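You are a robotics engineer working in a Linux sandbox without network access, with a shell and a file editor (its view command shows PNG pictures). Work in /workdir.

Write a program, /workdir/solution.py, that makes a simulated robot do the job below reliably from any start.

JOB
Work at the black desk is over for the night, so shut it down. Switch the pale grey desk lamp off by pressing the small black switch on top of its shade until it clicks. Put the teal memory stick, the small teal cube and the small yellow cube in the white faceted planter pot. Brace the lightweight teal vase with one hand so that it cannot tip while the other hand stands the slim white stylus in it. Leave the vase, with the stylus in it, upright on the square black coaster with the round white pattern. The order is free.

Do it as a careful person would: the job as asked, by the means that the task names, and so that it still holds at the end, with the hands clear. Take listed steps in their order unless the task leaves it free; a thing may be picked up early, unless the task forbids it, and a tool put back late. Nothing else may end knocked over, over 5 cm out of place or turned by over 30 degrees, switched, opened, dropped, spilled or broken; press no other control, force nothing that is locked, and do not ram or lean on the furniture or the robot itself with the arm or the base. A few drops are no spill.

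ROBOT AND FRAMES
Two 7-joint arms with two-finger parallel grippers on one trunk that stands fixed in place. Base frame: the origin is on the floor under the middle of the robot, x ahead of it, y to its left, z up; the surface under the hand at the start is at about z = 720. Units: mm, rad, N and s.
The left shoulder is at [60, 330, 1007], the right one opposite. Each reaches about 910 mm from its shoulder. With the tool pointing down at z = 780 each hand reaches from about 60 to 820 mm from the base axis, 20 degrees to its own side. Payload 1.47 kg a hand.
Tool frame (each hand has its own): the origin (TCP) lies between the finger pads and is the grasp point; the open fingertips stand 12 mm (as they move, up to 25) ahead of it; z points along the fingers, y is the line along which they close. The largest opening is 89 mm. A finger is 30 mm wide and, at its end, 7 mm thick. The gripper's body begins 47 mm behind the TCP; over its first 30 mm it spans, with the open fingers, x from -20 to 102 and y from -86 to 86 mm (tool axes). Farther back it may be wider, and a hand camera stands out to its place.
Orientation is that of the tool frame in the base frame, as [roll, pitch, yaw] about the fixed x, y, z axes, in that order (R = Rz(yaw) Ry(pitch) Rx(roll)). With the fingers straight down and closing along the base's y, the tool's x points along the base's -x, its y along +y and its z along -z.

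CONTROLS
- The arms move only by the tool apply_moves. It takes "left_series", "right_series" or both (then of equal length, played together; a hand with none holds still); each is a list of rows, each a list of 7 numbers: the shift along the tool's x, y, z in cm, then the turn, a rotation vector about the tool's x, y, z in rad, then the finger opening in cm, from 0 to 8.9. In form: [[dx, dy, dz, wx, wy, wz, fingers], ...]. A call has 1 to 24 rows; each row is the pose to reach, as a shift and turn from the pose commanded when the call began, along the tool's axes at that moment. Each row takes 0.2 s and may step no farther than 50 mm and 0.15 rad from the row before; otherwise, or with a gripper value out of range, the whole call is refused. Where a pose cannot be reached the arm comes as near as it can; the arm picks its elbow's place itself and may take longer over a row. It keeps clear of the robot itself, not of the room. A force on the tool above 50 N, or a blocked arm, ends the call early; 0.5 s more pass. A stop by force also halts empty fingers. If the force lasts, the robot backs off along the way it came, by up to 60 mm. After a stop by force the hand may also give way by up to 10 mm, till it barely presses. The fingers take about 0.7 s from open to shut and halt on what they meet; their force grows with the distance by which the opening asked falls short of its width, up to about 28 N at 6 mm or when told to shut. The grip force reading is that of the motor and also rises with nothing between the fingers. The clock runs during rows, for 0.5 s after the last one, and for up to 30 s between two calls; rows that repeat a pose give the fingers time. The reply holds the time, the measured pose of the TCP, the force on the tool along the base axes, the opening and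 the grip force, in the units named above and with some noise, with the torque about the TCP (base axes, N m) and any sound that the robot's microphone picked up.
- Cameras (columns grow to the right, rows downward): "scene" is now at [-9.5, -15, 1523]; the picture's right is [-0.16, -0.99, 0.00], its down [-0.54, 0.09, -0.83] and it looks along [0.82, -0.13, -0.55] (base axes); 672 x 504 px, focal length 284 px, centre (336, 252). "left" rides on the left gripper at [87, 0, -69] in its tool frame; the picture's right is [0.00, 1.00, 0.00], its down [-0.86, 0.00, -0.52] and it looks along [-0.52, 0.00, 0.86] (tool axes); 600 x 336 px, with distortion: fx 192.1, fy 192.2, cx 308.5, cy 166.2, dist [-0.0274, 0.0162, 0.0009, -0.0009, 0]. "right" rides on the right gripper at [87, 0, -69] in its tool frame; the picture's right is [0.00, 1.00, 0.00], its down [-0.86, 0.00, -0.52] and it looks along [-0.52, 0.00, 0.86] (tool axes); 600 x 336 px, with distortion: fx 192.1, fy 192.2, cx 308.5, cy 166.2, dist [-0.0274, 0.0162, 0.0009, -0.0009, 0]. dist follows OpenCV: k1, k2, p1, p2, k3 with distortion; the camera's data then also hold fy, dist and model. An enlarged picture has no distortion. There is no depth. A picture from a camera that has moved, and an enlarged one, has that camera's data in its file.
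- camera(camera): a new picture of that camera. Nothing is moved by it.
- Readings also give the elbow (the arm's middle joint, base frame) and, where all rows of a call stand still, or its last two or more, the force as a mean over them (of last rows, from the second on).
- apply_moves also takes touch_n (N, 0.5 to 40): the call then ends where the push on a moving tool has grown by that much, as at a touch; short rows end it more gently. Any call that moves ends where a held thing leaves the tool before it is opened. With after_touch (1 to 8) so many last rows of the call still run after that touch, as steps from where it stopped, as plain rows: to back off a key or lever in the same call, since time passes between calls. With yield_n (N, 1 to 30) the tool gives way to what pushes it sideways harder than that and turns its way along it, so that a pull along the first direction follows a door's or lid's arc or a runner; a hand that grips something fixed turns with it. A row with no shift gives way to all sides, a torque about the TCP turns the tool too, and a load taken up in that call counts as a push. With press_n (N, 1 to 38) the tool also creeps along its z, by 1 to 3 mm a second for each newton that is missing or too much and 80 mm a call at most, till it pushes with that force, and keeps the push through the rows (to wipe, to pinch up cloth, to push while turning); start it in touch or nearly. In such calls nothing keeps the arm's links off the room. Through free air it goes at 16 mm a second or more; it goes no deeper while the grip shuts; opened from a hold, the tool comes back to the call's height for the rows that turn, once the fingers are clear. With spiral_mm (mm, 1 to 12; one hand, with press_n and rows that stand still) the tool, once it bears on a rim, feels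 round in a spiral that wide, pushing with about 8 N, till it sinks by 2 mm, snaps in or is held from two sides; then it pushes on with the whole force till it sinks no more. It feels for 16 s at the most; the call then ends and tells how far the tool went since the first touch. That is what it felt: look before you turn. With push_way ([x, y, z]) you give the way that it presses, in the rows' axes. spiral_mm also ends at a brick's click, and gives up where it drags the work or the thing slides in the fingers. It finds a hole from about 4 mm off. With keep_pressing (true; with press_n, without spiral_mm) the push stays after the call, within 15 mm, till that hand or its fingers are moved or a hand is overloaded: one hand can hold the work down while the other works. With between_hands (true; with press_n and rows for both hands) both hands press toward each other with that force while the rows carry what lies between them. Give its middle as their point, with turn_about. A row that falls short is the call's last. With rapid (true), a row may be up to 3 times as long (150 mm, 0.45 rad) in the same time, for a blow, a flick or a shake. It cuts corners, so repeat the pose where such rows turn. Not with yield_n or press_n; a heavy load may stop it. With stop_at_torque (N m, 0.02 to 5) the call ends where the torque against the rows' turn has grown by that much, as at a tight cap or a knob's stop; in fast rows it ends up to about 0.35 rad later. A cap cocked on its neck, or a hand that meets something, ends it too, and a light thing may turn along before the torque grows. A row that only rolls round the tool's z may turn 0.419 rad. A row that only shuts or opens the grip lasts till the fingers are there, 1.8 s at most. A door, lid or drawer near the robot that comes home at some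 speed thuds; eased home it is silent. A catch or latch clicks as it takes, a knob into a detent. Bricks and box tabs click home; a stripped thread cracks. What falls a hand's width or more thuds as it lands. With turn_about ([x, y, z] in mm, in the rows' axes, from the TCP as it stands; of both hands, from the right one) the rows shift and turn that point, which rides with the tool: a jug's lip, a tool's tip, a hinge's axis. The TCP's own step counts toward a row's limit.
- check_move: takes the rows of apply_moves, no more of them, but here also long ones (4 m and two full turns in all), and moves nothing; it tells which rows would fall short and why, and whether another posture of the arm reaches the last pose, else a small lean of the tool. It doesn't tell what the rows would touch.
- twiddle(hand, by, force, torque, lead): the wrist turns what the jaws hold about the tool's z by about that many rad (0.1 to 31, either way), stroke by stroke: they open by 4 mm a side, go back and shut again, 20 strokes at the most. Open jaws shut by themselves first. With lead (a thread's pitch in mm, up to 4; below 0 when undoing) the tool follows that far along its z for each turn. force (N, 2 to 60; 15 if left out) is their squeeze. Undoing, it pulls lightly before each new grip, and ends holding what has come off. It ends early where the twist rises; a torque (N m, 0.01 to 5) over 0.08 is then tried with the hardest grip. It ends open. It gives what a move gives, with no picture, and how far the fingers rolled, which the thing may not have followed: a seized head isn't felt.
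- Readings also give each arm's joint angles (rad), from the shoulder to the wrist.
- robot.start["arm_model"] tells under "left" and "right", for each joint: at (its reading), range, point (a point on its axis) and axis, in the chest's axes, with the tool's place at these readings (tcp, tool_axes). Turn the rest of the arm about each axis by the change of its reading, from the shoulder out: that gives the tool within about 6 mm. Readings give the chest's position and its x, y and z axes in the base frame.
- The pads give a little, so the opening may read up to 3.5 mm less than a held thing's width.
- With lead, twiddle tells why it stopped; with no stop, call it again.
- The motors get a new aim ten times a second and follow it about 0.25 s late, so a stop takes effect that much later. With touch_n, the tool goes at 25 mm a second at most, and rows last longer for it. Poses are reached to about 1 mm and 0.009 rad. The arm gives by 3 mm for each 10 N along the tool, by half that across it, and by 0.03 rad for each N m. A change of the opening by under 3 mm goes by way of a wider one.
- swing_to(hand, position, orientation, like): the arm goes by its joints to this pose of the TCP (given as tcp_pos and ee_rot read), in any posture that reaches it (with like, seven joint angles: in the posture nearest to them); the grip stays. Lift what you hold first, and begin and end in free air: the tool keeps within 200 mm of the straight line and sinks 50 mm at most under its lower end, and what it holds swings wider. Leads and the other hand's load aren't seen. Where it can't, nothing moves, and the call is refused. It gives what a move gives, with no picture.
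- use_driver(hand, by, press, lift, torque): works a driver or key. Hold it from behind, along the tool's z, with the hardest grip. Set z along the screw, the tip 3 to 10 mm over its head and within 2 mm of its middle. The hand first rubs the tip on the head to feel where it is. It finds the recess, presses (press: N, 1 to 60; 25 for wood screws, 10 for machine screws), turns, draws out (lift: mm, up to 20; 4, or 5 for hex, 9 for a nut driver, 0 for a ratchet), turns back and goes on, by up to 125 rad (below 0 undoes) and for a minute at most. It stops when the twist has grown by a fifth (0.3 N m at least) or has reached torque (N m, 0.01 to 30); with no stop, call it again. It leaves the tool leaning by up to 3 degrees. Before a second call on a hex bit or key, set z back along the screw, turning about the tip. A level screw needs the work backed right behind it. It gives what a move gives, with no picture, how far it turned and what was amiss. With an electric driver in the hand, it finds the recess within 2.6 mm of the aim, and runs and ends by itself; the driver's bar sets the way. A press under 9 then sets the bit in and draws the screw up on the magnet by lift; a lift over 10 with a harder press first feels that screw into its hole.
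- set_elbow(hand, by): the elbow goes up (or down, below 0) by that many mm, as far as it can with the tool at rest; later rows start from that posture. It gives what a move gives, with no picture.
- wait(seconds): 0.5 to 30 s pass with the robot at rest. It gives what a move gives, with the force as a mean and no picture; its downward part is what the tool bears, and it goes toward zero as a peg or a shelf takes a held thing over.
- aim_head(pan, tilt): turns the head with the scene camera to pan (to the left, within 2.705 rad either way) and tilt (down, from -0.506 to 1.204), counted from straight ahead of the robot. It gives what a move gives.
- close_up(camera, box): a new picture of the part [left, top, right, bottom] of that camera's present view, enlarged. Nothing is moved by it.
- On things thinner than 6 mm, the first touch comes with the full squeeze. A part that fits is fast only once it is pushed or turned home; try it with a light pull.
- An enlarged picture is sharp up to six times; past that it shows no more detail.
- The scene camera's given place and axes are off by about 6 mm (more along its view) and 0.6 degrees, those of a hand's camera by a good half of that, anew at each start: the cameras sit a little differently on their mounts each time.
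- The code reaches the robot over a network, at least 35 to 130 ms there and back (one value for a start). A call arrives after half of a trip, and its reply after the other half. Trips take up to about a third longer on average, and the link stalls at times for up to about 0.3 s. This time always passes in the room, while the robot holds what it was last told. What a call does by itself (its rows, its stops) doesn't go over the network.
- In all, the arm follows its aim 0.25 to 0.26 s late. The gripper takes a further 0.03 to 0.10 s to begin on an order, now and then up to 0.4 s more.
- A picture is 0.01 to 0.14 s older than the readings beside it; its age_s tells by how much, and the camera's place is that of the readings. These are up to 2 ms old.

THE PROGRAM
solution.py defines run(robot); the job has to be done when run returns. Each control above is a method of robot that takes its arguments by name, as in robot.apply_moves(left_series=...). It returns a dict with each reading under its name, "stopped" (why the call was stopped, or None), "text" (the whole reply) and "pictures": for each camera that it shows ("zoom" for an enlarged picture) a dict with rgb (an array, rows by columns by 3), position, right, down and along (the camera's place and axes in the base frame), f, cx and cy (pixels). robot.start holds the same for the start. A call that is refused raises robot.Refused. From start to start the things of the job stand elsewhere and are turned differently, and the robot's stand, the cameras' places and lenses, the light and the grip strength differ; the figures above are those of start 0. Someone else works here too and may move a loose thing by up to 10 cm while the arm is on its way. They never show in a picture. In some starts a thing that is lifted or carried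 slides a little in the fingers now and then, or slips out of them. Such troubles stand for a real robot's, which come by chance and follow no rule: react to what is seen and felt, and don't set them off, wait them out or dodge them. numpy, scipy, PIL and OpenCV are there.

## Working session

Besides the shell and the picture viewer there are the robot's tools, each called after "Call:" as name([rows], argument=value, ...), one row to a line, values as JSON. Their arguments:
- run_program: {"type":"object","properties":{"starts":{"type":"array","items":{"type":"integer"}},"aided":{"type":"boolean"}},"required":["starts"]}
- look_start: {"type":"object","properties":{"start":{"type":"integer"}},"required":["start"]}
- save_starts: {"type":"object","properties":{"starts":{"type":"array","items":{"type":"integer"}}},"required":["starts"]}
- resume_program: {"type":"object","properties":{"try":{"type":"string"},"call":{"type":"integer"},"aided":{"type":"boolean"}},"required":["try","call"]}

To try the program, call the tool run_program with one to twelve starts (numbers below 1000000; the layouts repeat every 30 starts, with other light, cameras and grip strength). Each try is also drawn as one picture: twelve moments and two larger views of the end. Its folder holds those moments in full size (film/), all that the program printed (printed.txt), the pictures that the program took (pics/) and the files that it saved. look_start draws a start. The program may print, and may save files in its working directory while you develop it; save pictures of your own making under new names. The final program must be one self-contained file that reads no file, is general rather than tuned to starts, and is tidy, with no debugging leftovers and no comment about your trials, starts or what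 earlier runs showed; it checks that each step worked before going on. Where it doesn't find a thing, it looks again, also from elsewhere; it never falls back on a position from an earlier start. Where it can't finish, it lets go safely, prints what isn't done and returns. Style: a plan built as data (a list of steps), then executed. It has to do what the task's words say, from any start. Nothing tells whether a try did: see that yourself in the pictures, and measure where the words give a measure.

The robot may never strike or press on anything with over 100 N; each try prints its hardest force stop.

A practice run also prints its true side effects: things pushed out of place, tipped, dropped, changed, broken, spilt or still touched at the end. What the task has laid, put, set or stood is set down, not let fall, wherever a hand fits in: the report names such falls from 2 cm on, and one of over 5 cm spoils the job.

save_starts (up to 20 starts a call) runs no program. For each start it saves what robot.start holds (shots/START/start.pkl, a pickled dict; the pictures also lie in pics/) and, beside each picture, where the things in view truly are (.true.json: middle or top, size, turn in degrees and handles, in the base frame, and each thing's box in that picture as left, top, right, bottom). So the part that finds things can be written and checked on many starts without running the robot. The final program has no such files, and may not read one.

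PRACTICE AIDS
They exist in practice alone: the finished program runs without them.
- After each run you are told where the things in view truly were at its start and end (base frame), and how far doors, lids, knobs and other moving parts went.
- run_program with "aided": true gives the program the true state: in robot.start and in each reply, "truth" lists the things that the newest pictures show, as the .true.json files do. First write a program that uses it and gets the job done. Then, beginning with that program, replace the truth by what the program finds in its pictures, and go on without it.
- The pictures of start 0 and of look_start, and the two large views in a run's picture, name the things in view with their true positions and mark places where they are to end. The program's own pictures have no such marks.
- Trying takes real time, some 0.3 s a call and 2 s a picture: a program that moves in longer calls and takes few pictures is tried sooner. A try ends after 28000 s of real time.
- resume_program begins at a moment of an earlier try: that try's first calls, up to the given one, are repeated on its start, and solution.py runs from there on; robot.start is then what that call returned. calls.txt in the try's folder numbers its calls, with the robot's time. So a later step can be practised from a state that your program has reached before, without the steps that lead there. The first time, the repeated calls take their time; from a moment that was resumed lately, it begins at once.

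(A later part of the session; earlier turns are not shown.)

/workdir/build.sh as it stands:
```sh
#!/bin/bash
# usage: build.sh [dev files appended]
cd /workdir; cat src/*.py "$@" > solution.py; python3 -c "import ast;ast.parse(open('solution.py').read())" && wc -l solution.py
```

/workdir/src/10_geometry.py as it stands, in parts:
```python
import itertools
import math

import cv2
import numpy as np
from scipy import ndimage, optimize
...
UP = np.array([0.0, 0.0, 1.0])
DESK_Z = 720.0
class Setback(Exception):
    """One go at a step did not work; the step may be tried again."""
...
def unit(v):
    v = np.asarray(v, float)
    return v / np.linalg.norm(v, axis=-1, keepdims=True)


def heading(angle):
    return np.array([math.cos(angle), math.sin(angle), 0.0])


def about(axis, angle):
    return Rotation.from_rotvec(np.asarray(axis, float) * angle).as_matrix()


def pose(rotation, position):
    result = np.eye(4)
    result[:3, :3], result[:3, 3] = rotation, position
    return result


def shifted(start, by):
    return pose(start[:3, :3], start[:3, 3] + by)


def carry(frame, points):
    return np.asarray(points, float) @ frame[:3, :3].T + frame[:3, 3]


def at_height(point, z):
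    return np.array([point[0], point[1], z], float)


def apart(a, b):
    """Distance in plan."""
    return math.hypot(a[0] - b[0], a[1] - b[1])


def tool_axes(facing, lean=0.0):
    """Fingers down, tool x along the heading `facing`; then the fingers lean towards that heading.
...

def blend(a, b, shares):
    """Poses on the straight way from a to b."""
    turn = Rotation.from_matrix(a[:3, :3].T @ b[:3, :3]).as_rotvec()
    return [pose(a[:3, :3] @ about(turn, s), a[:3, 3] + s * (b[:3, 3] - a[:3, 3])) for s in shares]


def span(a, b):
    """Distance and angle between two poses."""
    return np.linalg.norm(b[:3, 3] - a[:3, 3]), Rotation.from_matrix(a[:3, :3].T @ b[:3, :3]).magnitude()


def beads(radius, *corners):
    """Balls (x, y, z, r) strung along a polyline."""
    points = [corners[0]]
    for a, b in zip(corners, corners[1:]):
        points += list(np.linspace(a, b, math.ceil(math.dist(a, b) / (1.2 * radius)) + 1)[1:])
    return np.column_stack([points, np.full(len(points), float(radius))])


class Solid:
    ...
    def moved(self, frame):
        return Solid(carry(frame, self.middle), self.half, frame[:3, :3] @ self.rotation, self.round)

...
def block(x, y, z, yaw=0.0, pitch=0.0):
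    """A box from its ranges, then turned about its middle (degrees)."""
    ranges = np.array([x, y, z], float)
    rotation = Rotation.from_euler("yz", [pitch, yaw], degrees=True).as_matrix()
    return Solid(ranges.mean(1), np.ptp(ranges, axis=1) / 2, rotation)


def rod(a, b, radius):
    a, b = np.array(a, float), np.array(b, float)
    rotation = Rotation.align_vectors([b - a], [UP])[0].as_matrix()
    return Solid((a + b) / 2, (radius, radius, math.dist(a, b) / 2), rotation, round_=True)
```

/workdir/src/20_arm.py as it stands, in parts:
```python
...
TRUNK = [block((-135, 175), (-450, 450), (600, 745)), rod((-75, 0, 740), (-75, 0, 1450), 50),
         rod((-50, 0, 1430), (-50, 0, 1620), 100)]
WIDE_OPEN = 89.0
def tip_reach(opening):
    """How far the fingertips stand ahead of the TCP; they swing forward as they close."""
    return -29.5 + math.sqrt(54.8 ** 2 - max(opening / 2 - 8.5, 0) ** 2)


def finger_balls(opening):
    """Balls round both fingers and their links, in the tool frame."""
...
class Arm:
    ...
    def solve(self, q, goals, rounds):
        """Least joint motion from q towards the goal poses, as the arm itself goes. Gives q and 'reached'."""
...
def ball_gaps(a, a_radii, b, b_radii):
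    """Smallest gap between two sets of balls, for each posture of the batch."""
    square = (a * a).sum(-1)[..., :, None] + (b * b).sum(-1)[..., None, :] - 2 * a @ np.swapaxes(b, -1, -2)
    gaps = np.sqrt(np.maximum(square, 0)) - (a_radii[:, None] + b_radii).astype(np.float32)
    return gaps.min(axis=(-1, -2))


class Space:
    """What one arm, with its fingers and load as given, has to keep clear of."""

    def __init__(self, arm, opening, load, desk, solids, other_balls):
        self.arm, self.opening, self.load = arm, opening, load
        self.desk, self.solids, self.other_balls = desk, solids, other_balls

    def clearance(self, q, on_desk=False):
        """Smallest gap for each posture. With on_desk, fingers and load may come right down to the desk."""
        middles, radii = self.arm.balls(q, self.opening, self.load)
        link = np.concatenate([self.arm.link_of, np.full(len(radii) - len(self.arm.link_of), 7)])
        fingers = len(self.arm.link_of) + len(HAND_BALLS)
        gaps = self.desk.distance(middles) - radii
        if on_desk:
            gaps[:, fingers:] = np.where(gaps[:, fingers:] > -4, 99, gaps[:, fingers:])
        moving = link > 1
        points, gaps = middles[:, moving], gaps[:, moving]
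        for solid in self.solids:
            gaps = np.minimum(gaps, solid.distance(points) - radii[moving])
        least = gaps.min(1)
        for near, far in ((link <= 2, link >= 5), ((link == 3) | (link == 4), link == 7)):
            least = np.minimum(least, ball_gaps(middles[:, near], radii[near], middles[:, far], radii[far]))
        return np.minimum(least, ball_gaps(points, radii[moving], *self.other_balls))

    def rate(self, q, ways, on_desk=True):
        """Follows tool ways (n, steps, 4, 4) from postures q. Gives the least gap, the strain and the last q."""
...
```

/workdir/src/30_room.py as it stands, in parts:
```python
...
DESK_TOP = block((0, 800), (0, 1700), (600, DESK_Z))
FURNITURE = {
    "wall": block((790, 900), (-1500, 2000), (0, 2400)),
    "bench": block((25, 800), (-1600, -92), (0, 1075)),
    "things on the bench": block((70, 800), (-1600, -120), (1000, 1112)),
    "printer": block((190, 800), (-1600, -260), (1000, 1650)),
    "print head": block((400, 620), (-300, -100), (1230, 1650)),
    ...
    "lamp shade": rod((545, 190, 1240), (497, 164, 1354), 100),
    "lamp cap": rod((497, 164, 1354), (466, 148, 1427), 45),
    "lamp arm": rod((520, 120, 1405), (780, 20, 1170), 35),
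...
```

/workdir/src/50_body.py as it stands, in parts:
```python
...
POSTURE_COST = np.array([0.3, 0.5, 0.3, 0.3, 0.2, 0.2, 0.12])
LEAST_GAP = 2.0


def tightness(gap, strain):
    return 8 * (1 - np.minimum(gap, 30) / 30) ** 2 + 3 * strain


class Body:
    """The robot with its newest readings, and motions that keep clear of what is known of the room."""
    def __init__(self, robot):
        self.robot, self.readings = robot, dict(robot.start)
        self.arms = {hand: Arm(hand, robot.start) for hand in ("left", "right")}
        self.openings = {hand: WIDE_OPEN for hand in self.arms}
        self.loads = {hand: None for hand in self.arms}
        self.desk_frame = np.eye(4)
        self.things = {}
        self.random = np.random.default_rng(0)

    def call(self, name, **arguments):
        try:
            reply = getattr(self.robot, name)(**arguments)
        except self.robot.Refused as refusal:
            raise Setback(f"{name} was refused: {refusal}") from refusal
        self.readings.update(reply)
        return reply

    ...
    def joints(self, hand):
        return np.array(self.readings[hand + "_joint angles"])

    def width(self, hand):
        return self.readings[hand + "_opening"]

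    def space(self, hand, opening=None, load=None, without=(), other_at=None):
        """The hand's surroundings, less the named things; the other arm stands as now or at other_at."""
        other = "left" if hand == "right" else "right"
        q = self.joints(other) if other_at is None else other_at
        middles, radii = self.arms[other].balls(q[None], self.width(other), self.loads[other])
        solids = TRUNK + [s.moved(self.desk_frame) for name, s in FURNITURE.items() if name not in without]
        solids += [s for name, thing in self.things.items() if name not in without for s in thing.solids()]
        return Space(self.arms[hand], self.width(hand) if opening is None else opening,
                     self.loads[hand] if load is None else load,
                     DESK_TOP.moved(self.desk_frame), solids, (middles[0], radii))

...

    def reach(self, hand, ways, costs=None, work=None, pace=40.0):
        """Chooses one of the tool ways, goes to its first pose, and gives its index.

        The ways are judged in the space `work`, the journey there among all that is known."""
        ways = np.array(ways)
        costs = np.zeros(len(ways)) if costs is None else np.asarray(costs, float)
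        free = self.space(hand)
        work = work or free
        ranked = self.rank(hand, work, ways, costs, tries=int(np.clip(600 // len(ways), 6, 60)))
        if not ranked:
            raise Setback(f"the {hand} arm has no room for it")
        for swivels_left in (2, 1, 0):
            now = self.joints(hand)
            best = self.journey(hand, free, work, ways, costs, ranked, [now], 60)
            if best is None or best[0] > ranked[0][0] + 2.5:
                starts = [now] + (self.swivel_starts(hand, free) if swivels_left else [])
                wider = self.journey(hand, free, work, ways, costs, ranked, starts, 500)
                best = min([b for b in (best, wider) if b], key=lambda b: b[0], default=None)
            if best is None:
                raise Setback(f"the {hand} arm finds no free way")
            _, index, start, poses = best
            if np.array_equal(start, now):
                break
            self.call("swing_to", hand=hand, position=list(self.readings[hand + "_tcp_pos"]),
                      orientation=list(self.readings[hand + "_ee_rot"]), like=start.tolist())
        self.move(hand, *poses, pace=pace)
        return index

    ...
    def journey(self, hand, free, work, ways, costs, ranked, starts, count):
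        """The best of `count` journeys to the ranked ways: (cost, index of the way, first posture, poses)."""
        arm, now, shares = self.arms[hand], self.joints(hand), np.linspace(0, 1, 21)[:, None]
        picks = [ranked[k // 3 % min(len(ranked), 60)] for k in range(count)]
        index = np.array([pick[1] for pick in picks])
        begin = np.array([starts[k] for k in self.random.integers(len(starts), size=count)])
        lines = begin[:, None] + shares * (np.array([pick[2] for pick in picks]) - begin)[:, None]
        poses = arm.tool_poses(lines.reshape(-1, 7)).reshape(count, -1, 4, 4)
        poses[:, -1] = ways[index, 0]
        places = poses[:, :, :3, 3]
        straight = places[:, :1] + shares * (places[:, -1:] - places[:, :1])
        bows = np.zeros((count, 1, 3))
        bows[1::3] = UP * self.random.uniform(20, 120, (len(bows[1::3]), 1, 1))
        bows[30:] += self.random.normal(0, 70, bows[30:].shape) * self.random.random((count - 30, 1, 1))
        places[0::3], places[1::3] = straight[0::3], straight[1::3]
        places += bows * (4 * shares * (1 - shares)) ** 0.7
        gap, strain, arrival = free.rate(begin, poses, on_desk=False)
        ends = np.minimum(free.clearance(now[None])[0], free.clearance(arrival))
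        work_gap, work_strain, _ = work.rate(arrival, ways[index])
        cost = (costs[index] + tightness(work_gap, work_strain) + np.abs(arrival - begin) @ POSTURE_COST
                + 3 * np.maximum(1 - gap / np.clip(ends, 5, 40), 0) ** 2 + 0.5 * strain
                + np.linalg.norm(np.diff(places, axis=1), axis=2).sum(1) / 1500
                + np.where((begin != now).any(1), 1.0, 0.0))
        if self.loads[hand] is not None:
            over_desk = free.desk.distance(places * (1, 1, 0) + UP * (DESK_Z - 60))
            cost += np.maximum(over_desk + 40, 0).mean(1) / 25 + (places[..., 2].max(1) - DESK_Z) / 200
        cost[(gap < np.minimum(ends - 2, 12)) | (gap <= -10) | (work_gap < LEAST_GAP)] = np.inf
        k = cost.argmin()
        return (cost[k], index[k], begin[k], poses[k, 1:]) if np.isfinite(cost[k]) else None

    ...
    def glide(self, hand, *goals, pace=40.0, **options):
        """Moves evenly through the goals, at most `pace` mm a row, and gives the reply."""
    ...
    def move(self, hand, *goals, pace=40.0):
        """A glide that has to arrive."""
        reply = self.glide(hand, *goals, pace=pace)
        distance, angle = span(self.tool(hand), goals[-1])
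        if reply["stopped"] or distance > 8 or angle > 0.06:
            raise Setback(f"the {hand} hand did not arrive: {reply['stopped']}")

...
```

View /workdir/pics/m.png

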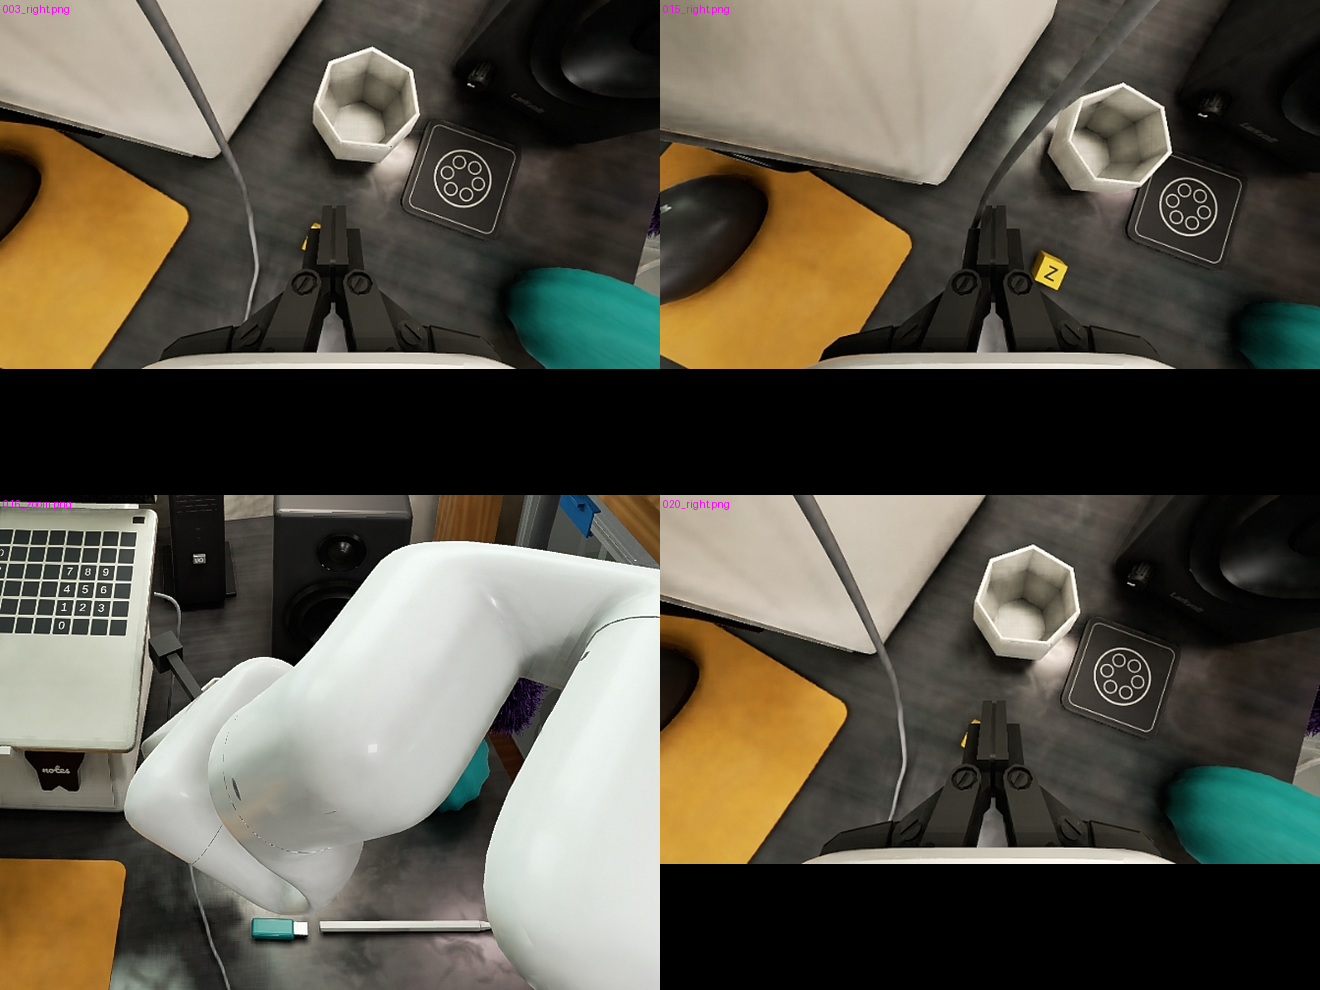

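```bash
cd /workdir && python3 - <<'E'
import re
p='src/10_geometry.py'; s=open(p).read()
s=s.replace("import math\n","import math\nfrom collections import namedtuple\nfrom math import radians\n")
s=s.replace('''def blend(a, b, shares):''','''def grasp(point, facing, lean, ahead=0.0):
    """The tool pose that has the point so far ahead of its TCP."""
    axes = tool_axes(facing, lean)
    return pose(axes, point - ahead * axes[:, 2])


def backed(tool, by):
    return shifted(tool, -by * tool[:3, 2])


def wrapped(angle, period=2 * math.pi):
    return (angle + period / 2) % period - period / 2


def blend(a, b, shares):''')
s+='''

def gap_to(solids, points):
    """Distance from each point to the nearest of the solids."""
    return np.minimum.reduce([solid.distance(points) for solid in solids], initial=999.0)
'''
s=s.replace("return np.minimum.reduce([solid.distance(points) for solid in solids], initial=999.0)",
 "gaps = np.full(points.shape[:-1], 999.0, points.dtype)\n    for solid in solids:\n        gaps = np.minimum(gaps, solid.distance(points))\n    return gaps")
open(p,'w').write(s)

p='src/20_arm.py'; s=open(p).read()
s=s.replace('''class Space:
    """What one arm, with its fingers and load as given, has to keep clear of."""

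    def __init__(self, arm, opening, load, desk, solids, other_balls):
        self.arm, self.opening, self.load = arm, opening, load
        self.desk, self.solids, self.other_balls = desk, solids, other_balls
''','''def softened(gap):
    """The gap to something that gives way: better kept, but never a bar."""
    return 14 + np.maximum(gap, gap / 6)


class Space:
    """What one arm, with its fingers and load as given, has to keep clear of."""

    def __init__(self, arm, opening, load, desk, solids, soft, other_balls):
        self.arm, self.opening, self.load = arm, opening, load
        self.desk, self.solids, self.soft, self.other_balls = desk, solids, soft, other_balls
''')
s=s.replace('''        for solid in self.solids:
            gaps = np.minimum(gaps, solid.distance(points) - radii[moving])
        least = gaps.min(1)
''','''        least = np.minimum(gaps, gap_to(self.solids, points) - radii[moving]).min(1)
        least = np.minimum(least, softened((gap_to(self.soft, points) - radii[moving]).min(1)))
''')
open(p,'w').write(s)

p='src/30_room.py'; s=open(p).read()
s+='''HANGING_LEAD = [rod((205, 337, 735), (280, 338, 815), 4), rod((280, 338, 815), (352, 344, 958), 4)]
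UNEVEN = [rod((0, 323, 722), (205, 337, 722), 3), block((10, 80), (25, 70), (700, 728)),
          block((75, 265), (435, 680), (700, 723), yaw=-11)]
WORK_AREA = np.array([(x, y, DESK_Z) for x in (-20, 250, 520) for y in (-10, 280, 570)])
SWITCH_PLACE, SWITCH_AXIS = np.array([470.0, 148.0, 1423.0]), unit([0.36, 0.21, -0.91])


# ---------------------------------------------------------------- the things of the job

CUBE_EDGE, STYLUS_HALF, STYLUS_RADIUS = 22.0, 83.0, 4.5
PLANTER_HEIGHT, VASE_HEIGHT, COASTER_HEIGHT = 65.0, 120.0, 4.0
VASE_PROFILE = [(0, 30), (10, 36.5), (20, 41), (30, 44), (42, 45.5), (55, 44), (70, 40), (85, 34), (100, 27), (120, 19)]

# Each thing's own frame stands on the desk under its middle. `sides` is how often it repeats in one turn.
Kind = namedtuple("Kind", "sides solids")
KINDS = {
    "teal cube": Kind(4, [block((-11, 11), (-11, 11), (0, CUBE_EDGE))]),
    "yellow cube": Kind(4, [block((-11, 11), (-11, 11), (0, CUBE_EDGE))]),
    "memory stick": Kind(2, [block((-26.5, 26.5), (-9, 9), (0, 8))]),
    "stylus": Kind(2, [block((-STYLUS_HALF, STYLUS_HALF), (-STYLUS_RADIUS, STYLUS_RADIUS), (0, 2 * STYLUS_RADIUS))]),
    "planter": Kind(360, [rod((0, 0, 0), (0, 0, PLANTER_HEIGHT), 44)]),
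    "vase": Kind(360, [rod((0, 0, 0), (0, 0, z), r) for z, r in ((70, 45), (95, 37), (VASE_HEIGHT, 27))]),
    "coaster": Kind(360, [block((-50, 50), (-50, 50), (0, COASTER_HEIGHT))]),
}
STYLUS_IN_VASE = rod((0, 0, VASE_HEIGHT), (0, 0, 172), 22)


class Thing:
    def __init__(self, name, foot, yaw=0.0):
        self.name, self.foot, self.yaw = name, np.array(foot, float), yaw
        self.frame = pose(about(UP, yaw), foot)

    def solids(self):
        return [solid.moved(self.frame) for solid in KINDS[self.name].solids]

    def change_since(self, before):
        """The least motion that brings the thing from where it was to where it is."""
        turn = wrapped(self.yaw - before.yaw, 2 * math.pi / KINDS[self.name].sides)
        return pose(about(UP, turn), self.foot) @ pose(np.eye(3), -before.foot)
'''
open(p,'w').write(s)

p='src/50_body.py'; s=open(p).read()
a=s.index("    def space("); b=s.index("    def reach(")
s=s[:a]+'''    def in_room(self, solids):
        return [solid.moved(self.desk_frame) for solid in solids]

    def obstacles(self, without=()):
        solids = TRUNK + self.in_room(solid for name, solid in FURNITURE.items() if name not in without)
        solids += [solid for name, thing in self.things.items() if name not in without for solid in thing.solids()]
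        if "stylus" in self.stowed and "vase" not in without:
            solids.append(STYLUS_IN_VASE.moved(self.things["vase"].frame))
        return solids

    def space(self, hand, opening=None, without=(), other_at=None):
        """The hand's surroundings, less the named things; the other arm stands as now, or at all of other_at."""
        other = OTHER[hand]
        postures = np.array([self.joints(other)] if other_at is None else other_at)
        middles, radii = self.arms[other].balls(postures, self.width(other), self.loads[other])
        return Space(self.arms[hand], opening or max(self.width(hand), self.openings[hand]), self.loads[hand],
                     DESK_TOP.moved(self.desk_frame), self.obstacles(without), self.in_room(HANGING_LEAD),
                     (middles.reshape(-1, 3), np.tile(radii, len(postures))))

    def rank(self, hand, space, ways, costs=0.0, travel=1.0):
        """Rates tool ways (n, steps, 4, 4), each from several postures; gives the options that work, best first."""
        arm, now, tries = self.arms[hand], self.joints(hand), int(np.clip(700 // len(ways), 6, 60))
        index = np.repeat(np.arange(len(ways)), tries)
        seeds = self.random.uniform(arm.low, arm.high, (len(index), 7)) * (0.7, 0.5, 0.5, 1, 0.8, 0.8, 1)
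        seeds[::tries] = now
        for k in (1, 2):
            seeds[k::tries, :6] = now[:6]
        first, reached = arm.solve(seeds, ways[index, 0], 25)
        index, first = index[reached], first[reached]
        if not len(index):
            return []
        gap, strain, last = space.rate(first, ways[index])
        cost = (np.zeros(len(ways)) + costs)[index] + tightness(gap, strain) + travel * np.abs(first - now) @ POSTURE_COST
        return [Option(cost[k], index[k], first[k], last[k]) for k in np.argsort(cost) if gap[k] >= LEAST_GAP]

'''+s[b:]
s=s.replace('''LEAST_GAP = 2.0
''','''LEAST_GAP = 2.0
OTHER = {"left": "right", "right": "left"}
Option = namedtuple("Option", "cost index first last")
''')
s=s.replace("        self.things = {}\n","        self.things, self.stowed = {}, set()\n")
s=s.replace("ranked = self.rank(hand, work, ways, costs, tries=int(np.clip(600 // len(ways), 6, 60)))","ranked = self.rank(hand, work, ways, costs)")
s=s.replace("ranked[0][0] + 2.5","ranked[0].cost + 2.5").replace("pick[1] for","pick.index for").replace("pick[2] for","pick.first for")
s=s.replace('''        ends = np.minimum(free.clearance(now[None])[0], free.clearance(arrival))
        work_gap, work_strain, _ = work.rate(arrival, ways[index])
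''','''        room = free.clearance(arrival)
        ends = np.minimum(free.clearance(now[None])[0], room)
        work_gap, work_strain, _ = work.rate(arrival, ways[index])
        work_gap = np.minimum(work_gap, room)
''')
open(p,'w').write(s)
E
cat > src/60_skills.py <<'E'


# ---------------------------------------------------------------- handling

# How a small thing is pinched: its width, how high the fingertips stay, how far from its middle, at which leans.
Pinch = namedtuple("Pinch", "width above aside leans")
PINCHES = {
    "teal cube": Pinch(CUBE_EDGE, 10.0, 0.0, (0, -12, 12, -24, 24, -36, 36)),
    "yellow cube": Pinch(CUBE_EDGE, 10.0, 0.0, (0, -12, 12, -24, 24, -36, 36)),
    "memory stick": Pinch(18.0, 0.0, 0.0, (0, -10, 10, -20, 20)),
    "stylus": Pinch(2 * STYLUS_RADIUS, 0.0, 61.0, (-12, 0, -20)),
}
PAD_HALF = 15.0
TRAVEL_OPENING = 55.0
CARRY_GRIP, BRACE_GRIP = 104.0, 96.0
FACINGS = np.radians(np.arange(-180, 180, 20))
VASE_SKIN = np.array([r * heading(a) + z * UP for z, r in VASE_PROFILE for a in FACINGS])


def best_of_each(options):
    """The best option for each way, best first."""
    best = {}
    for option in options:
        best.setdefault(option.index, option)
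    return list(best.values())


class Worker(Watcher):
    """The handling that the job is made of. Anything that goes amiss raises Setback."""

    def approach(self, hand, name, plan):
        """Goes to the start of the best way to a thing, and looks at the thing again from there.

        plan(thing) gives the ways, their costs and the space to judge them in. Gives the way, fitted to the look."""
        for _ in range(4):
            before = self.things[name]
            ways, costs, work = plan(before)
            planned = np.array(ways[self.reach(hand, ways, costs, work)])
            way = self.spot(hand, name).change_since(before) @ planned
            distance, angle = span(planned[1], way[1])
            if distance < 18 and angle < 0.25:
                return way
        raise Setback(f"the {name} is never where it was last seen")

    def feel_to(self, hand, goal, pace=2.5):
        """Creeps towards the goal and stops at a touch; tells whether it touched."""
        stopped = self.glide(hand, goal, pace=pace, touch_n=3.0)["stopped"]
        if self.held[hand]:
            self.check_hold(hand)
        return bool(stopped)

    def take(self, hand, name, least, most):
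        """Shuts the fingers on a thing whose width has to lie between least and most."""
        if not least < self.grip(hand, 0) < most:
            raise Setback(f"the {hand} fingers missed the {name}")
        self.held[hand] = Hold(name, np.linalg.inv(self.tool(hand)) @ self.things[name].frame, least * 0.8)

    def check_hold(self, hand):
        if self.width(hand) < self.held[hand].least:
            raise Setback(f"the {self.held[hand].name} slipped out of the {hand} hand")

    def let_go(self, hand, spare):
        self.grip(hand, self.width(hand) + spare)
        self.held[hand] = self.loads[hand] = None

    def park(self, hand):
        """Takes the hand up and out of the head's view of the work."""
        self.openings[hand] = TRAVEL_OPENING
        side, work = (1 if hand == "left" else -1), self.space(hand)
        work.soft += [rod(self.head.position, point, 5) for point in carry(self.desk_frame, WORK_AREA)]
        ways = [[grasp(np.array([x, side * y, z]), facing, lean)]
                for x, y, z in ((330, 330, 1230), (330, 330, 1050), (200, 500, 1280), (150, 650, 1280))
                for facing in FACINGS[::2] for lean in (-0.6, 0.0, 0.6)]
        self.reach(hand, ways, work=work)

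    # ---- the lamp

    def switch_lamp_off(self):
        switch, axis = self.find_switch(), self.desk_frame[:3, :3] @ SWITCH_AXIS
        ways = []
        for facing in math.atan2(axis[1], axis[0]) + np.radians([-40, -30, -20, -10, 0, 10]):
            along = unit(heading(facing) - axis * (heading(facing) @ axis))
            axes = np.column_stack([-axis, np.cross(axis, along), along]) @ about((0, 1, 0), radians(-4))
            on_it = pose(axes, switch - axes @ (-PAD_HALF, 0, 16))
            ways.append([shifted(on_it, -30 * axis), shifted(on_it, -7 * axis), shifted(on_it, 9 * axis)])
        self.openings["right"] = 0.0
        clear, near, deep = ways[self.reach("right", ways, work=self.space("right", 1.0, without=["lamp cap"]))]
        before = self.lamp_glow()
        self.move("right", near, pace=10)
        for force in (2.5, 2.0, 2.0):
            reply = self.glide("right", deep, pace=0.8, touch_n=force)
            if "click" in reply["text"] or not reply["stopped"]:
                break
        self.glide("right", backed(shifted(self.tool("right"), -10 * axis), 0), pace=3)
        self.move("right", clear, pace=10)
        if self.lamp_glow() > 0.88 * before:
            raise Setback("the lamp's light has not gone out")
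        self.lamp_off = True

    def find_switch(self):
        """Sights the switch with the right hand's camera from two sides."""
        guess, sightings = carry(self.desk_frame, SWITCH_PLACE), []
        ahead = math.atan2(self.desk_frame[1, 0], self.desk_frame[0, 0])
        self.openings["right"] = WIDE_OPEN
        for facing, distance in ((-15, 120), (35, 85), (10, 100), (-25, 85)):
            ways = [[grasp(guess, ahead + radians(facing + turn), radians(lean), distance)]
                    for turn in (-8, 0, 8) for lean in (75, 85, 95)]
            self.reach("right", ways)
            sightings += self.sight_switch(guess)
            switch = meeting_point(sightings)
            if switch is not None:
                self.align_desk(switch)
                return switch
        raise Setback("the lamp's switch is not to be seen")

    # ---- small things

    def finger_room(self, name, tool):
        """The widest fair opening for pinching a thing at this pose, and the gap that it leaves to its neighbours."""
        near = [solid for other, thing in self.things.items() if other != name for solid in thing.solids()]
        for spare in (18, 13, 9, 6):
            balls = finger_balls(PINCHES[name].width + spare)
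            gap = (gap_to(near, carry(tool, balls[:, :3])) - balls[:, 3]).min()
            if gap > 2:
                break
        return PINCHES[name].width + spare, gap

    def pinch_ways(self, thing):
        pinch, sides, ways, costs = PINCHES[thing.name], KINDS[thing.name].sides, [], []
        for side, (rank, lean) in itertools.product(range(sides), enumerate(np.radians(pinch.leans))):
            facing = thing.yaw + side * 2 * math.pi / sides
            tip = thing.foot + pinch.aside * heading(facing) + UP * (pinch.above + PAD_HALF * abs(math.sin(lean)))
            tool = grasp(tip, facing, lean, tip_reach(pinch.width))
            opening, gap = self.finger_room(thing.name, tool)
            bump = gap_to(self.in_room(UNEVEN), tip) < 18 and not pinch.above
            ways.append([backed(tool, 75), backed(tool, 30), tool, shifted(tool, 35 * UP)])
            costs.append(0.5 * rank + (pinch.width + 18 - opening) / 8 + max(2 - gap, 0) + 1.5 * bump)
        flat = [name for name in self.things if name not in ("planter", "vase")]
        return ways, costs, self.space("right", pinch.width + 18, without=flat)

    def pick(self, name):
        """Pinches a small thing with the right hand and lifts it."""
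        pinch = PINCHES[name]
        self.openings["right"] = TRAVEL_OPENING
        _, above, tool, lifted = self.approach("right", name, self.pinch_ways)
        self.openings["right"], _ = self.finger_room(name, tool)
        self.move("right", above, backed(tool, 16), pace=15)
        if self.feel_to("right", tool if pinch.above else shifted(tool, -2 * UP)):
            if self.tool("right")[2, 3] > tool[2, 3] + 11 - pinch.above / 2:
                raise Setback(f"the fingers came down on something beside the {name}")
            self.glide("right", shifted(self.tool("right"), 1.2 * UP))
        self.take("right", name, pinch.width - 4.5, pinch.width * 1.45)
        solid = KINDS[name].solids[0].moved(self.held["right"].frame)
        reach = solid.rotation[:, 0] * (solid.half[0] - solid.half[1])
        self.loads["right"] = beads(solid.half[1] + 1, solid.middle - reach, solid.middle + reach)
        del self.things[name]
        self.move("right", lifted, pace=12)
        self.check_hold("right")

    def planter_ways(self, planter):
        """The held thing's ways into the planter: from a look at it, over the mouth, down as far as fingers go."""
        hold, ways, costs = self.held["right"], [], []
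        middle = carry(hold.frame, KINDS[hold.name].solids[0].middle)
        held_lean = math.asin(hold.frame[0, 2])
        for facing, lean in itertools.product(FACINGS, np.radians([0, -6, 6, -12, 12])):
            axes, depth = tool_axes(facing, lean), 45 - 45 * abs(lean)
            inside = pose(axes, planter.foot + UP * (PLANTER_HEIGHT - 14) - axes @ (middle[0], 0, tip_reach(20)))
            over = backed(inside, 36)
            ways.append([shifted(over, 14 * UP - 35 * heading(facing)), over, backed(inside, 14 - depth)])
            costs.append(5 * abs(lean) + 2 * abs(lean - held_lean))
        return ways, costs, self.space("right", self.width("right") + 8, without=["planter"])

    def stow(self, name):
        """Puts a small thing in the planter."""
        self.pick(name)
        for _ in range(3):
            view, over, deep = self.approach("right", "planter", self.planter_ways)
            shift = -self.slide_in_hand() * over[:3, 0]
            self.move("right", shifted(over, shift), pace=15)
            self.feel_to("right", shifted(deep, shift), pace=2.0)
            top = carry(self.tool("right") @ self.held["right"].frame, 2 * KINDS[name].solids[0].middle)
            if top[2] < DESK_Z + PLANTER_HEIGHT + 2:
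                break
            self.move("right", over, pace=10)
        else:
            raise Setback(f"the {name} does not go into the planter")
        self.let_go("right", 7)
        self.move("right", shifted(over, shift), backed(over, 8), view, pace=10)
        self.stowed.add(name)
        if not self.seen_in_planter(name):
            raise Setback(f"the {name} is not to be seen in the planter")

    # ---- the vase

    def vase_paths(self, start, goal):
        """The two best paths for the vase's foot, low over the desk and round whatever stands there, with costs."""
        solids, soft = self.obstacles(without=["vase"]), self.in_room(HANGING_LEAD)
        shares, paths = np.linspace(0, 1, 7)[:, None], []
        across = np.cross(UP, goal - start) / max(apart(goal, start), 1)
        for bow, height in itertools.product((0, -35, 35, -70, 70, -110, 110), (18, 35, 80)):
            path = start + shares * (goal - start) + bow * across * 4 * shares * (1 - shares) + UP * height
            skin = (path[1:-1, None] + VASE_SKIN).reshape(-1, 3)
            gap = min(gap_to(solids, skin).min() + 8, softened(gap_to(soft, skin).min() - 10))
            inside = carry(np.linalg.inv(self.desk_frame), path[1:-1])[:, :2].min()
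            paths.append((tightness(gap, 0) + abs(bow) / 100 + height / 25 + max(35 - inside, 0) / 10, path))
        return sorted(paths, key=lambda path: path[0])[:2]

    def carry_ways(self, vase, goal):
        """Whole ways to take the vase, carry it upright to the goal and leave it there."""
        leans = np.radians((56, 68, 80) if "stylus" in self.stowed else (30, 45, 60, 75))
        grips, work, ends = list(itertools.product(FACINGS, leans)), self.space("right", without=["vase"]), []
        for foot in (vase.foot, goal):
            tools = [grasp(foot + UP * CARRY_GRIP, facing, lean, 3) for facing, lean in grips]
            ends.append(best_of_each(self.rank("right", work, np.array([[backed(t, 75), t] for t in tools]), travel=0)))
        pairs = [(a.cost + b.cost + 0.6 * abs(turn), grips[a.index], turn) for a, b in itertools.product(*ends)
                 for turn in [wrapped(grips[b.index][0] - grips[a.index][0])] if grips[a.index][1] == grips[b.index][1]]
        pairs = sorted(pairs, key=lambda pair: pair[0])[:40]
        ways, costs = [], []
        for (cost, path), (_, (facing, lean), turn) in itertools.product(self.vase_paths(vase.foot, goal), pairs):
            facings = facing + turn * np.r_[0, np.linspace(0, 1, len(path)), 1]
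            tools = [grasp(foot + UP * CARRY_GRIP, f, lean, 3) for foot, f in zip([vase.foot, *path, goal], facings)]
            ways.append([backed(tools[0], 75), *tools, backed(tools[-1], 75)])
            costs.append(cost + 0.3 * abs(turn))
        if not ways:
            raise Setback("the right arm has no room to carry the vase")
        return ways, costs, work

    def take_vase(self, hand, tool):
        self.move(hand, backed(tool, 50), tool, pace=14)
        self.take(hand, "vase", 45, 82)

    def carry_vase(self, goal, onto=None):
        """Carries the vase with the right hand to the goal, which is looked at on the way if it is a thing."""
        self.openings["right"] = WIDE_OPEN
        _, tool, *path, down, _ = self.approach("right", "vase", lambda vase: self.carry_ways(vase, goal))
        self.take_vase("right", tool)
        foot = self.held["right"].frame[:3, 3]
        self.move("right", path[0], pace=8)
        if onto:
            far = max(sum(apart(carry(step, foot), goal) > 105 for step in path), 1)
            self.move("right", *path[:far], pace=20)
            path, seen = path[far:], self.spot("right", onto).foot
            if apart(seen, goal) > 20:
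                raise Setback(f"the {onto} is not where it was")
            goal = at_height(seen, goal[2])
        miss = at_height(goal - carry(down, foot), 0)
        self.move("right", *path[:-1], shifted(path[-1], miss), pace=20)
        self.set_down("right", shifted(down, miss))

    def set_down(self, hand, tool):
        """Lowers the held thing at this tool pose till it stands, lets go and draws back."""
        name, frame, _ = self.held[hand]
        self.feel_to(hand, shifted(tool, -6 * UP), pace=2.0)
        self.things[name] = Thing(name, at_height((self.tool(hand) @ frame)[:3, 3], DESK_Z))
        self.let_go(hand, WIDE_OPEN if name == "vase" else 14)
        self.move(hand, backed(self.tool(hand), 75), pace=15)

    def free_spots(self, radius, without):
        """Even places on the desk, near the robot, with so much room round them."""
        spots = carry(self.desk_frame, [(x, y, DESK_Z) for x in range(55, 270, 35) for y in range(75, 400, 35)])
        return spots[(gap_to(self.obstacles(without), spots) > radius) & (gap_to(self.in_room(UNEVEN), spots) > 36)]

    # ---- the stylus

    def brace_ways(self, foot):
        tools = [grasp(foot + UP * BRACE_GRIP, facing, lean, 3)
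                 for facing in np.radians(np.arange(-120, 20, 20)) for lean in np.radians([78, 88])]
        return [[backed(tool, 75), tool] for tool in tools]

    def standing_ways(self, foot, lean, tip):
        """Ways to lower a stylus, whose tip is at `tip` in the tool frame, from over the vase to its floor."""
        ways = []
        for facing in FACINGS:
            axes = tool_axes(facing, lean)
            down = pose(axes, foot + 3 * UP - axes @ tip)
            ways.append([shifted(down, UP * (VASE_HEIGHT + 25)), shifted(down, UP * 70), backed(down, 30), down])
        return ways

    def team_up(self, feet, costs, lean, tip):
        """The best way for the left hand to brace the vase at one of the places while the right lowers the stylus.

        Gives the cost, the place, the left hand's option and the right hand's way."""
        ways = {"left": np.array([self.brace_ways(foot) for foot in feet]),
                "right": np.array([self.standing_ways(foot, lean, tip) for foot in feet])}
        openings, options = {"left": WIDE_OPEN, "right": 30.0}, {}
        for hand, hand_ways in ways.items():
            work = self.space(hand, openings[hand], ["vase", "stylus"], [self.arms[OTHER[hand]].home])
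            work.load = None
            options[hand] = best_of_each(self.rank(hand, work, hand_ways.reshape(-1, *hand_ways.shape[2:]), travel=0.2))
        teams = []
        for left, right in itertools.product(options["left"], options["right"]):
            (place, i), (right_place, j) = divmod(left.index, ways["left"].shape[1]), divmod(right.index, len(FACINGS))
            if place == right_place:
                normal, sight = ways["right"][place, j, 0, :3, 1], ways["left"][place, i, 0, :3, 2]
                if abs(normal @ sight) > 0.55:
                    teams.append((costs[place] + left.cost + right.cost, place, left, right, ways["right"][place, j]))
        best = None
        for cost, place, left, right, way in sorted(teams, key=lambda team: team[0])[:150]:
            gap = ball_gaps(*self.arms["left"].balls(np.array([left.first, left.last]), WIDE_OPEN),
                            *self.arms["right"].balls(np.array([right.first, right.last]), 30.0)).min()
            cost += tightness(gap, 0)
            if gap > LEAST_GAP and (best is None or cost < best[0]):
                best = cost, feet[place], left, way
        if best is None:
            raise Setback("the hands have no room to work together at the vase")
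        return best

    def bring_vase_to_hand(self):
        """Moves the vase, unless both hands can work well where it stands."""
        here, lean = self.things["vase"].foot, radians(PINCHES["stylus"].leans[0])
        feet = np.vstack([here, self.free_spots(62, without=["vase"])])
        ends = [way[2][:3, 3] for way in self.pinch_ways(self.things["stylus"])[0]]
        costs = [3.0 * (apart(foot, here) > 0) + apart(foot, here) / 300
                 + max(150 - max(apart(foot, end) for end in ends), 0) / 20 for foot in feet]
        tip = tool_axes(0, lean).T @ (-STYLUS_HALF - PINCHES["stylus"].aside, 0, 0) + (0, 0, tip_reach(9))
        _, foot, _, _ = self.team_up(feet, costs, math.pi / 2 + lean, tip)
        if apart(foot, here) > 0:
            self.carry_vase(foot)
            self.spot("right", "vase")

    def stand_stylus(self):
        """Stands the stylus in the vase with the right hand while the left braces the vase."""
        self.bring_vase_to_hand()
        self.pick("stylus")
        frame = self.held["right"].frame
        down = frame[:3, 0] * -np.sign(frame[0, 0])
        tip, lean = carry(frame, STYLUS_RADIUS * UP) + STYLUS_HALF * down, math.acos(down[2])
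        _, _, left, way = self.team_up([self.things["vase"].foot], [0.0], lean, tip)
        work = self.space("right", 30.0, without=["vase"], other_at=[left.first, left.last])
        work.load = None
        self.reach("right", [way], work=work)
        postures = [self.joints("right")]
        for step in way[1:]:
            postures.append(self.arms["right"].solve(postures[-1][None], step, 8)[0][0])
        self.openings["left"] = WIDE_OPEN
        _, brace = self.approach("left", "vase", lambda vase: self.bracing(vase, way[0][:3, 1], postures))
        if apart(self.things["vase"].foot, carry(way[0], tip)) > 25:
            raise Setback("the vase is not where it was")
        self.take_vase("left", brace)
        self.lower_stylus(tip, down)
        self.let_go("right", 20)
        self.stowed.add("stylus")
        self.move("right", backed(self.tool("right"), 40), pace=10)
        self.let_go("left", WIDE_OPEN)
        self.move("left", backed(self.tool("left"), 75), pace=15)
        if not self.seen_in_vase("left"):
            raise Setback("the stylus is not to be seen in the vase")
        self.park("left")

    def bracing(self, vase, normal, postures):
        """Ways to brace the vase from which the camera sees how the stylus hangs; `normal` is across its swing."""
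        ways = self.brace_ways(vase.foot)
        costs = [20 * max(0.55 - abs(normal @ way[0][:3, 2]), 0) for way in ways]
        work = self.space("left", without=["vase"])
        middles, radii = self.arms["right"].balls(np.array(postures), 30.0)
        work.other_balls = middles.reshape(-1, 3), np.tile(radii, len(postures))
        return ways, costs, work

    def lower_stylus(self, tip, down):
        """Aims the stylus at the vase's mouth by the left camera, and lowers it to the vase's floor."""
        for _ in range(4):
            mouth, tip, down = self.sight_stylus(tip, down)
            tool = self.tool("right")
            over = shifted(tool, mouth + 14 * UP - carry(tool, tip))
            self.move("right", over, pace=8)
            if apart(carry(tool, tip), mouth) > 12:
                continue
            if not self.feel_to("right", shifted(over, -34 * UP), pace=3.0):
                break
            self.move("right", shifted(over, 12 * UP), pace=8)
        else:
            raise Setback("the stylus does not find the vase's mouth")
        floor = shifted(over, -UP * (VASE_HEIGHT + 14))
        if not self.feel_to("right", shifted(floor, 14 * UP), pace=5.0):
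            self.feel_to("right", shifted(floor, -2 * UP), pace=1.5)

    def put_vase_on_coaster(self):
        self.carry_vase(at_height(self.things["coaster"].foot, DESK_Z + COASTER_HEIGHT), onto="coaster")
E
cat > src/55_watcher.py <<'E'


# ---------------------------------------------------------------- looking

Hold = namedtuple("Hold", "name frame least")


class Watcher(Body):
    def __init__(self, robot):
        super().__init__(robot)
        self.held = {hand: None for hand in self.arms}
        self.head = View(robot.start["pictures"]["scene"])
        self.lamp_off = False
E
cat > src/40_view.py <<'E'


# ---------------------------------------------------------------- pictures

class View:
    """A picture with its camera's data; `offset` corrects the camera's place."""

    def __init__(self, picture, offset=0.0):
        self.rgb = np.asarray(picture["rgb"], np.float32)
        self.position = np.array(picture["position"], float) + offset
        self.axes = np.array([picture["right"], picture["down"], picture["along"]], float)
        self.focal = np.array([picture["f"], picture.get("fy", picture["f"])])
        self.centre = np.array([picture["cx"], picture["cy"]])
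        self.distortion = np.array(picture.get("dist", np.zeros(5)), float)
        self.size = np.array(self.rgb.shape[1::-1])

    def pixels(self, points):
        """Where points show in the picture; those far outside the lens's field are held at its edge."""
        local = (np.asarray(points, float) - self.position) @ self.axes.T
        x, y = np.moveaxis(np.clip(local[..., :2] / np.maximum(local[..., 2:], 1), -2.5, 2.5), -1, 0)
        k1, k2, p1, p2, _ = self.distortion
        square = x * x + y * y
        radial = 1 + k1 * square + k2 * square ** 2
        bent = [x * radial + 2 * p1 * x * y + p2 * (square + 2 * x * x),
                y * radial + 2 * p2 * x * y + p1 * (square + 2 * y * y)]
        return np.stack(bent, axis=-1) * self.focal + self.centre

    def ray(self, pixel):
        bent = (np.asarray(pixel, float) - self.centre) / self.focal
        return unit(np.append(cv2.undistortPoints(bent.reshape(1, 1, 2), np.eye(3), self.distortion), 1) @ self.axes)

    def at_level(self, pixel, z):
        ray = self.ray(pixel)
        return self.position + ray * (z - self.position[2]) / ray[2]

    def box(self, points):
        """The part of the picture that holds the points, as close_up takes it."""
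        pixels = self.pixels(points)
        corners = np.clip([np.floor(pixels.min(0)), np.ceil(pixels.max(0))], 0, self.size)
        return [int(value) for value in corners.ravel()]


def meeting_point(sightings):
    """Where two of the sight lines (origin, direction) meet at a fair angle, or None."""
    for (a, u), (b, v) in itertools.combinations(sightings[::-1], 2):
        if u @ v < math.cos(radians(18)):
            s, t = np.linalg.lstsq(np.column_stack([u, -v]), b - a, rcond=None)[0]
            if math.dist(a + s * u, b + t * v) < 4:
                return (a + s * u + b + t * v) / 2
    return None
E
cat > dev/p_truth.py <<'E'

# ---- truth-backed sight (practice only)
import sys as _sys
_TN={'memory stick':'memory stick','printed planter':'planter','printed vase':'vase','stylus':'stylus','coaster':'coaster'}
def _truth(self):
    out={}; cubes=[t for t in self.readings.get('truth',[]) if t['name']=='test cube']
    for t in self.readings.get('truth',[]):
        if t['name'] in _TN: out[_TN[t['name']]]=t
    if not hasattr(self,'_cubes'):
        v=self.head; y=[]
        for t in cubes:
            u,w=v.pixels(t['centre']).astype(int); c=v.rgb[w-5:w+6,u-5:u+6]; y.append((c[...,0]-c[...,1]).mean())
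        self._cubes=['teal cube','yellow cube'] if y[0]<y[1] else ['yellow cube','teal cube']; print('cubes',self._cubes)
    if len(cubes)==2: out.update(zip(self._cubes,cubes))
    self._last={**getattr(self,'_last',{}),**out}
    return self._last
def _thing(self,name):
    t=_truth(self)[name]; return Thing(name,at_height(t['centre'],DESK_Z),radians(t['yaw']))
def _spot(self,hand,name):
    self.call('camera',camera=hand); self.note('spot',hand,name)
    for n in ('vase','planter',name):
        if n in self.things and not (self.held['right'] and self.held['right'].name==n): self.things[n]=_thing(self,n)
    return self.things[name]
def _survey(self):
    pts=carry(self.desk_frame,np.vstack([WORK_AREA,WORK_AREA+UP*60]))
    self.call('close_up',camera='scene',box=self.head.box(pts)); self.note('survey')
    T=_truth(self); self.things={}
    for n in KINDS:
        if n in T:
            home={'stylus':'vase'}.get(n,'planter')
            if n in PINCHES and apart(T[n]['centre'],T[home]['centre'])<35: self.stowed.add(n)
            else: self.things[n]=_thing(self,n); self.stowed.discard(n)
def _desk(self):
    T={t['name']:t for t in self.readings['truth']}; _truth(self)
    if 'masking tape roll' in T:
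        t=T['masking tape roll']; R=about(UP,radians(t['yaw']+90)); self.desk_frame=pose(R,t['centre']-R@[525,-615,1080])@pose(np.eye(3),[280,-395,0])
    else: self.desk_frame=pose(np.eye(3),[280,-595,0])
    print('desk',self.desk_frame[:3,3])
def _sight_switch(self,guess):
    v=View(self.call('camera',camera='right')['pictures'].get('right') or self.robot.start['pictures']['right']); self.note('switch')
    p=carry(self.tool('right'),(87,0,-69)); return [(p,unit(carry(self.desk_frame,SWITCH_PLACE)-p))]
def _glow(self):
    self.call('camera',camera='right'); self.note('glow'); self._g=getattr(self,'_g',1)*0.5; return self._g
def _seen_in(self,name):
    self.call('camera',camera='right'); self.note('inplanter',name); T=_truth(self); print('    ',T[name],T['planter']['centre']); return apart(T[name]['centre'],T['planter']['centre'])<32
def _seen_vase(self,hand):
    self.call('camera',camera=hand); self.note('invase',hand); T=_truth(self); print('    ',T['stylus'],T['vase']); return apart(T['stylus']['centre'],T['vase']['centre'])<20
def _sight_stylus(self,tip,down):
    self.call('camera',camera='left'); self.note('hanging',tip.tolist(),down.tolist()); T=_truth(self)
    c=carry(np.linalg.inv(self.tool('right')),T['stylus']['centre']); c[1]=0
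    grip=tip-down*(STYLUS_HALF+PINCHES['stylus'].aside); d=unit(c-grip); t=c+d*STYLUS_HALF
    print('    ',T['stylus'],'tip',tip.round(1),'->',t.round(1))
    return at_height(T['vase']['centre'],DESK_Z+VASE_HEIGHT),t,d
def _slide(self):
    h=self.held['right']; c=carry(np.linalg.inv(self.tool('right')),_truth(self)[h.name]['centre']); m=carry(h.frame,KINDS[h.name].solids[0].middle)
    print('     in hand',c.round(1),'thought',m.round(1),_truth(self)[h.name]['tilt']); return (c-m)[0] if h.name=='memory stick' else 0.0
Watcher.spot=_spot; Watcher.survey=_survey; Watcher.find_desk=_desk; Watcher.sight_switch=_sight_switch; Watcher.align_desk=lambda s,p:None
Watcher.lamp_glow=_glow; Watcher.seen_in_planter=_seen_in; Watcher.seen_in_vase=_seen_vase; Watcher.sight_stylus=_sight_stylus; Watcher.slide_in_hand=_slide
E
cat > src/70_plan.py <<'E'


# ---------------------------------------------------------------- the plan

def run(robot):
    worker = Worker(robot)
    worker.find_desk()
    worker.switch_lamp_off()
    worker.park("right")
    worker.survey()
    for name in ("teal cube", "yellow cube", "memory stick"):
        worker.stow(name)
    worker.stand_stylus()
    worker.put_vase_on_coaster()
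    worker.park("right")
    worker.survey()
E
cat > dev/p_log.py <<'E'


# ---- logging (practice only)
import time as _time, json as _json
_call0=Body.call
def _call(self,name,**k):
    t=_time.time(); think=t-getattr(self,'_t',t)
    try: r=_call0(self,name,**k)
    except Setback as e:
        print('   !',e); raise
    self.n=getattr(self,'n',0)+1; self._t=_time.time()
    h=k.get('hand') or ('left' if 'left_series' in k else 'right')
    std=('time','left_','right_','chest','head pan',"right joints allow","left joints allow","stopped in")
    extra=[l[:100] for l in r['text'].split('\n') if l and not l.startswith(std)]
    if name in('swing_to','apply_moves','wait','set_elbow'):
        print(f"  [{self.n}] t={r.get('time')} ({think:.0f}+{_time.time()-t:.0f}s) {name[:5]} {h[0]}{len(k.get(h+'_series',[]))} {np.round(r[h+'_tcp_pos'],1).tolist()} F={r.get(h+'_mean force',r[h+'_ft_force'])} w={r[h+'_opening']} q={np.round(r[h+'_joint angles'],1).tolist()}", (r['stopped'] or '')[:110], extra or '')
    else:
        self.pic=getattr(self,'pic',0)+bool(r.get('pictures'))
        print(f"  [{self.n}] {name} {k.get('camera','')} pic {self.pic}")
    seen={}
    for t in r.get('truth',[]):
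        if t['name'] in ('memory stick','printed planter','printed vase','stylus','coaster','test cube'):
            key=t['name']+('2' if t['name'] in seen else ''); seen[key]=t['centre']
    was=getattr(self,'_was',{})
    if 'test cube2' not in seen: seen.pop('test cube',None)
    held=[x.name for x in getattr(self,'held',{}).values() if x]
    for key,c in seen.items():
        if key in was and math.dist(c,was[key])>2.5 and not any(n.split()[-1] in key for n in held): print('      MOVED',key,was[key],'->',c)
    self._was={**was,**seen}
    return r
Body.call=_call
def _note(self,*what):
    keep={kk:(v.tolist() if hasattr(v,'tolist') else v) for kk,v in self.readings.items() if kk not in('pictures','arm_model','text')}
    keep.update(what=what,pic=getattr(self,'pic',0),desk=self.desk_frame.tolist(),cubes=getattr(self,'_cubes',None),stowed=sorted(self.stowed),
        things={n:[*t.foot,t.yaw] for n,t in self.things.items()},held={h:x and [x.name,x.frame.tolist()] for h,x in self.held.items()})
    open('state.jsonl','a').write(_json.dumps(keep)+'\n')
Body.note=_note
for _n in ('switch_lamp_off','stow','pick','carry_vase','stand_stylus','lower_stylus','park','set_aside','recover'):
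    if hasattr(Worker,_n):
        def _w(self,*a,_f=getattr(Worker,_n),_n=_n,**k):
            print('==',_n,*[np.round(x) if isinstance(x,np.ndarray) else x for x in a]); return _f(self,*a,**k)
        setattr(Worker,_n,_w)
E
./build.sh dev/p_log.py dev/p_truth.py
```

```text
1109 solution.py
```

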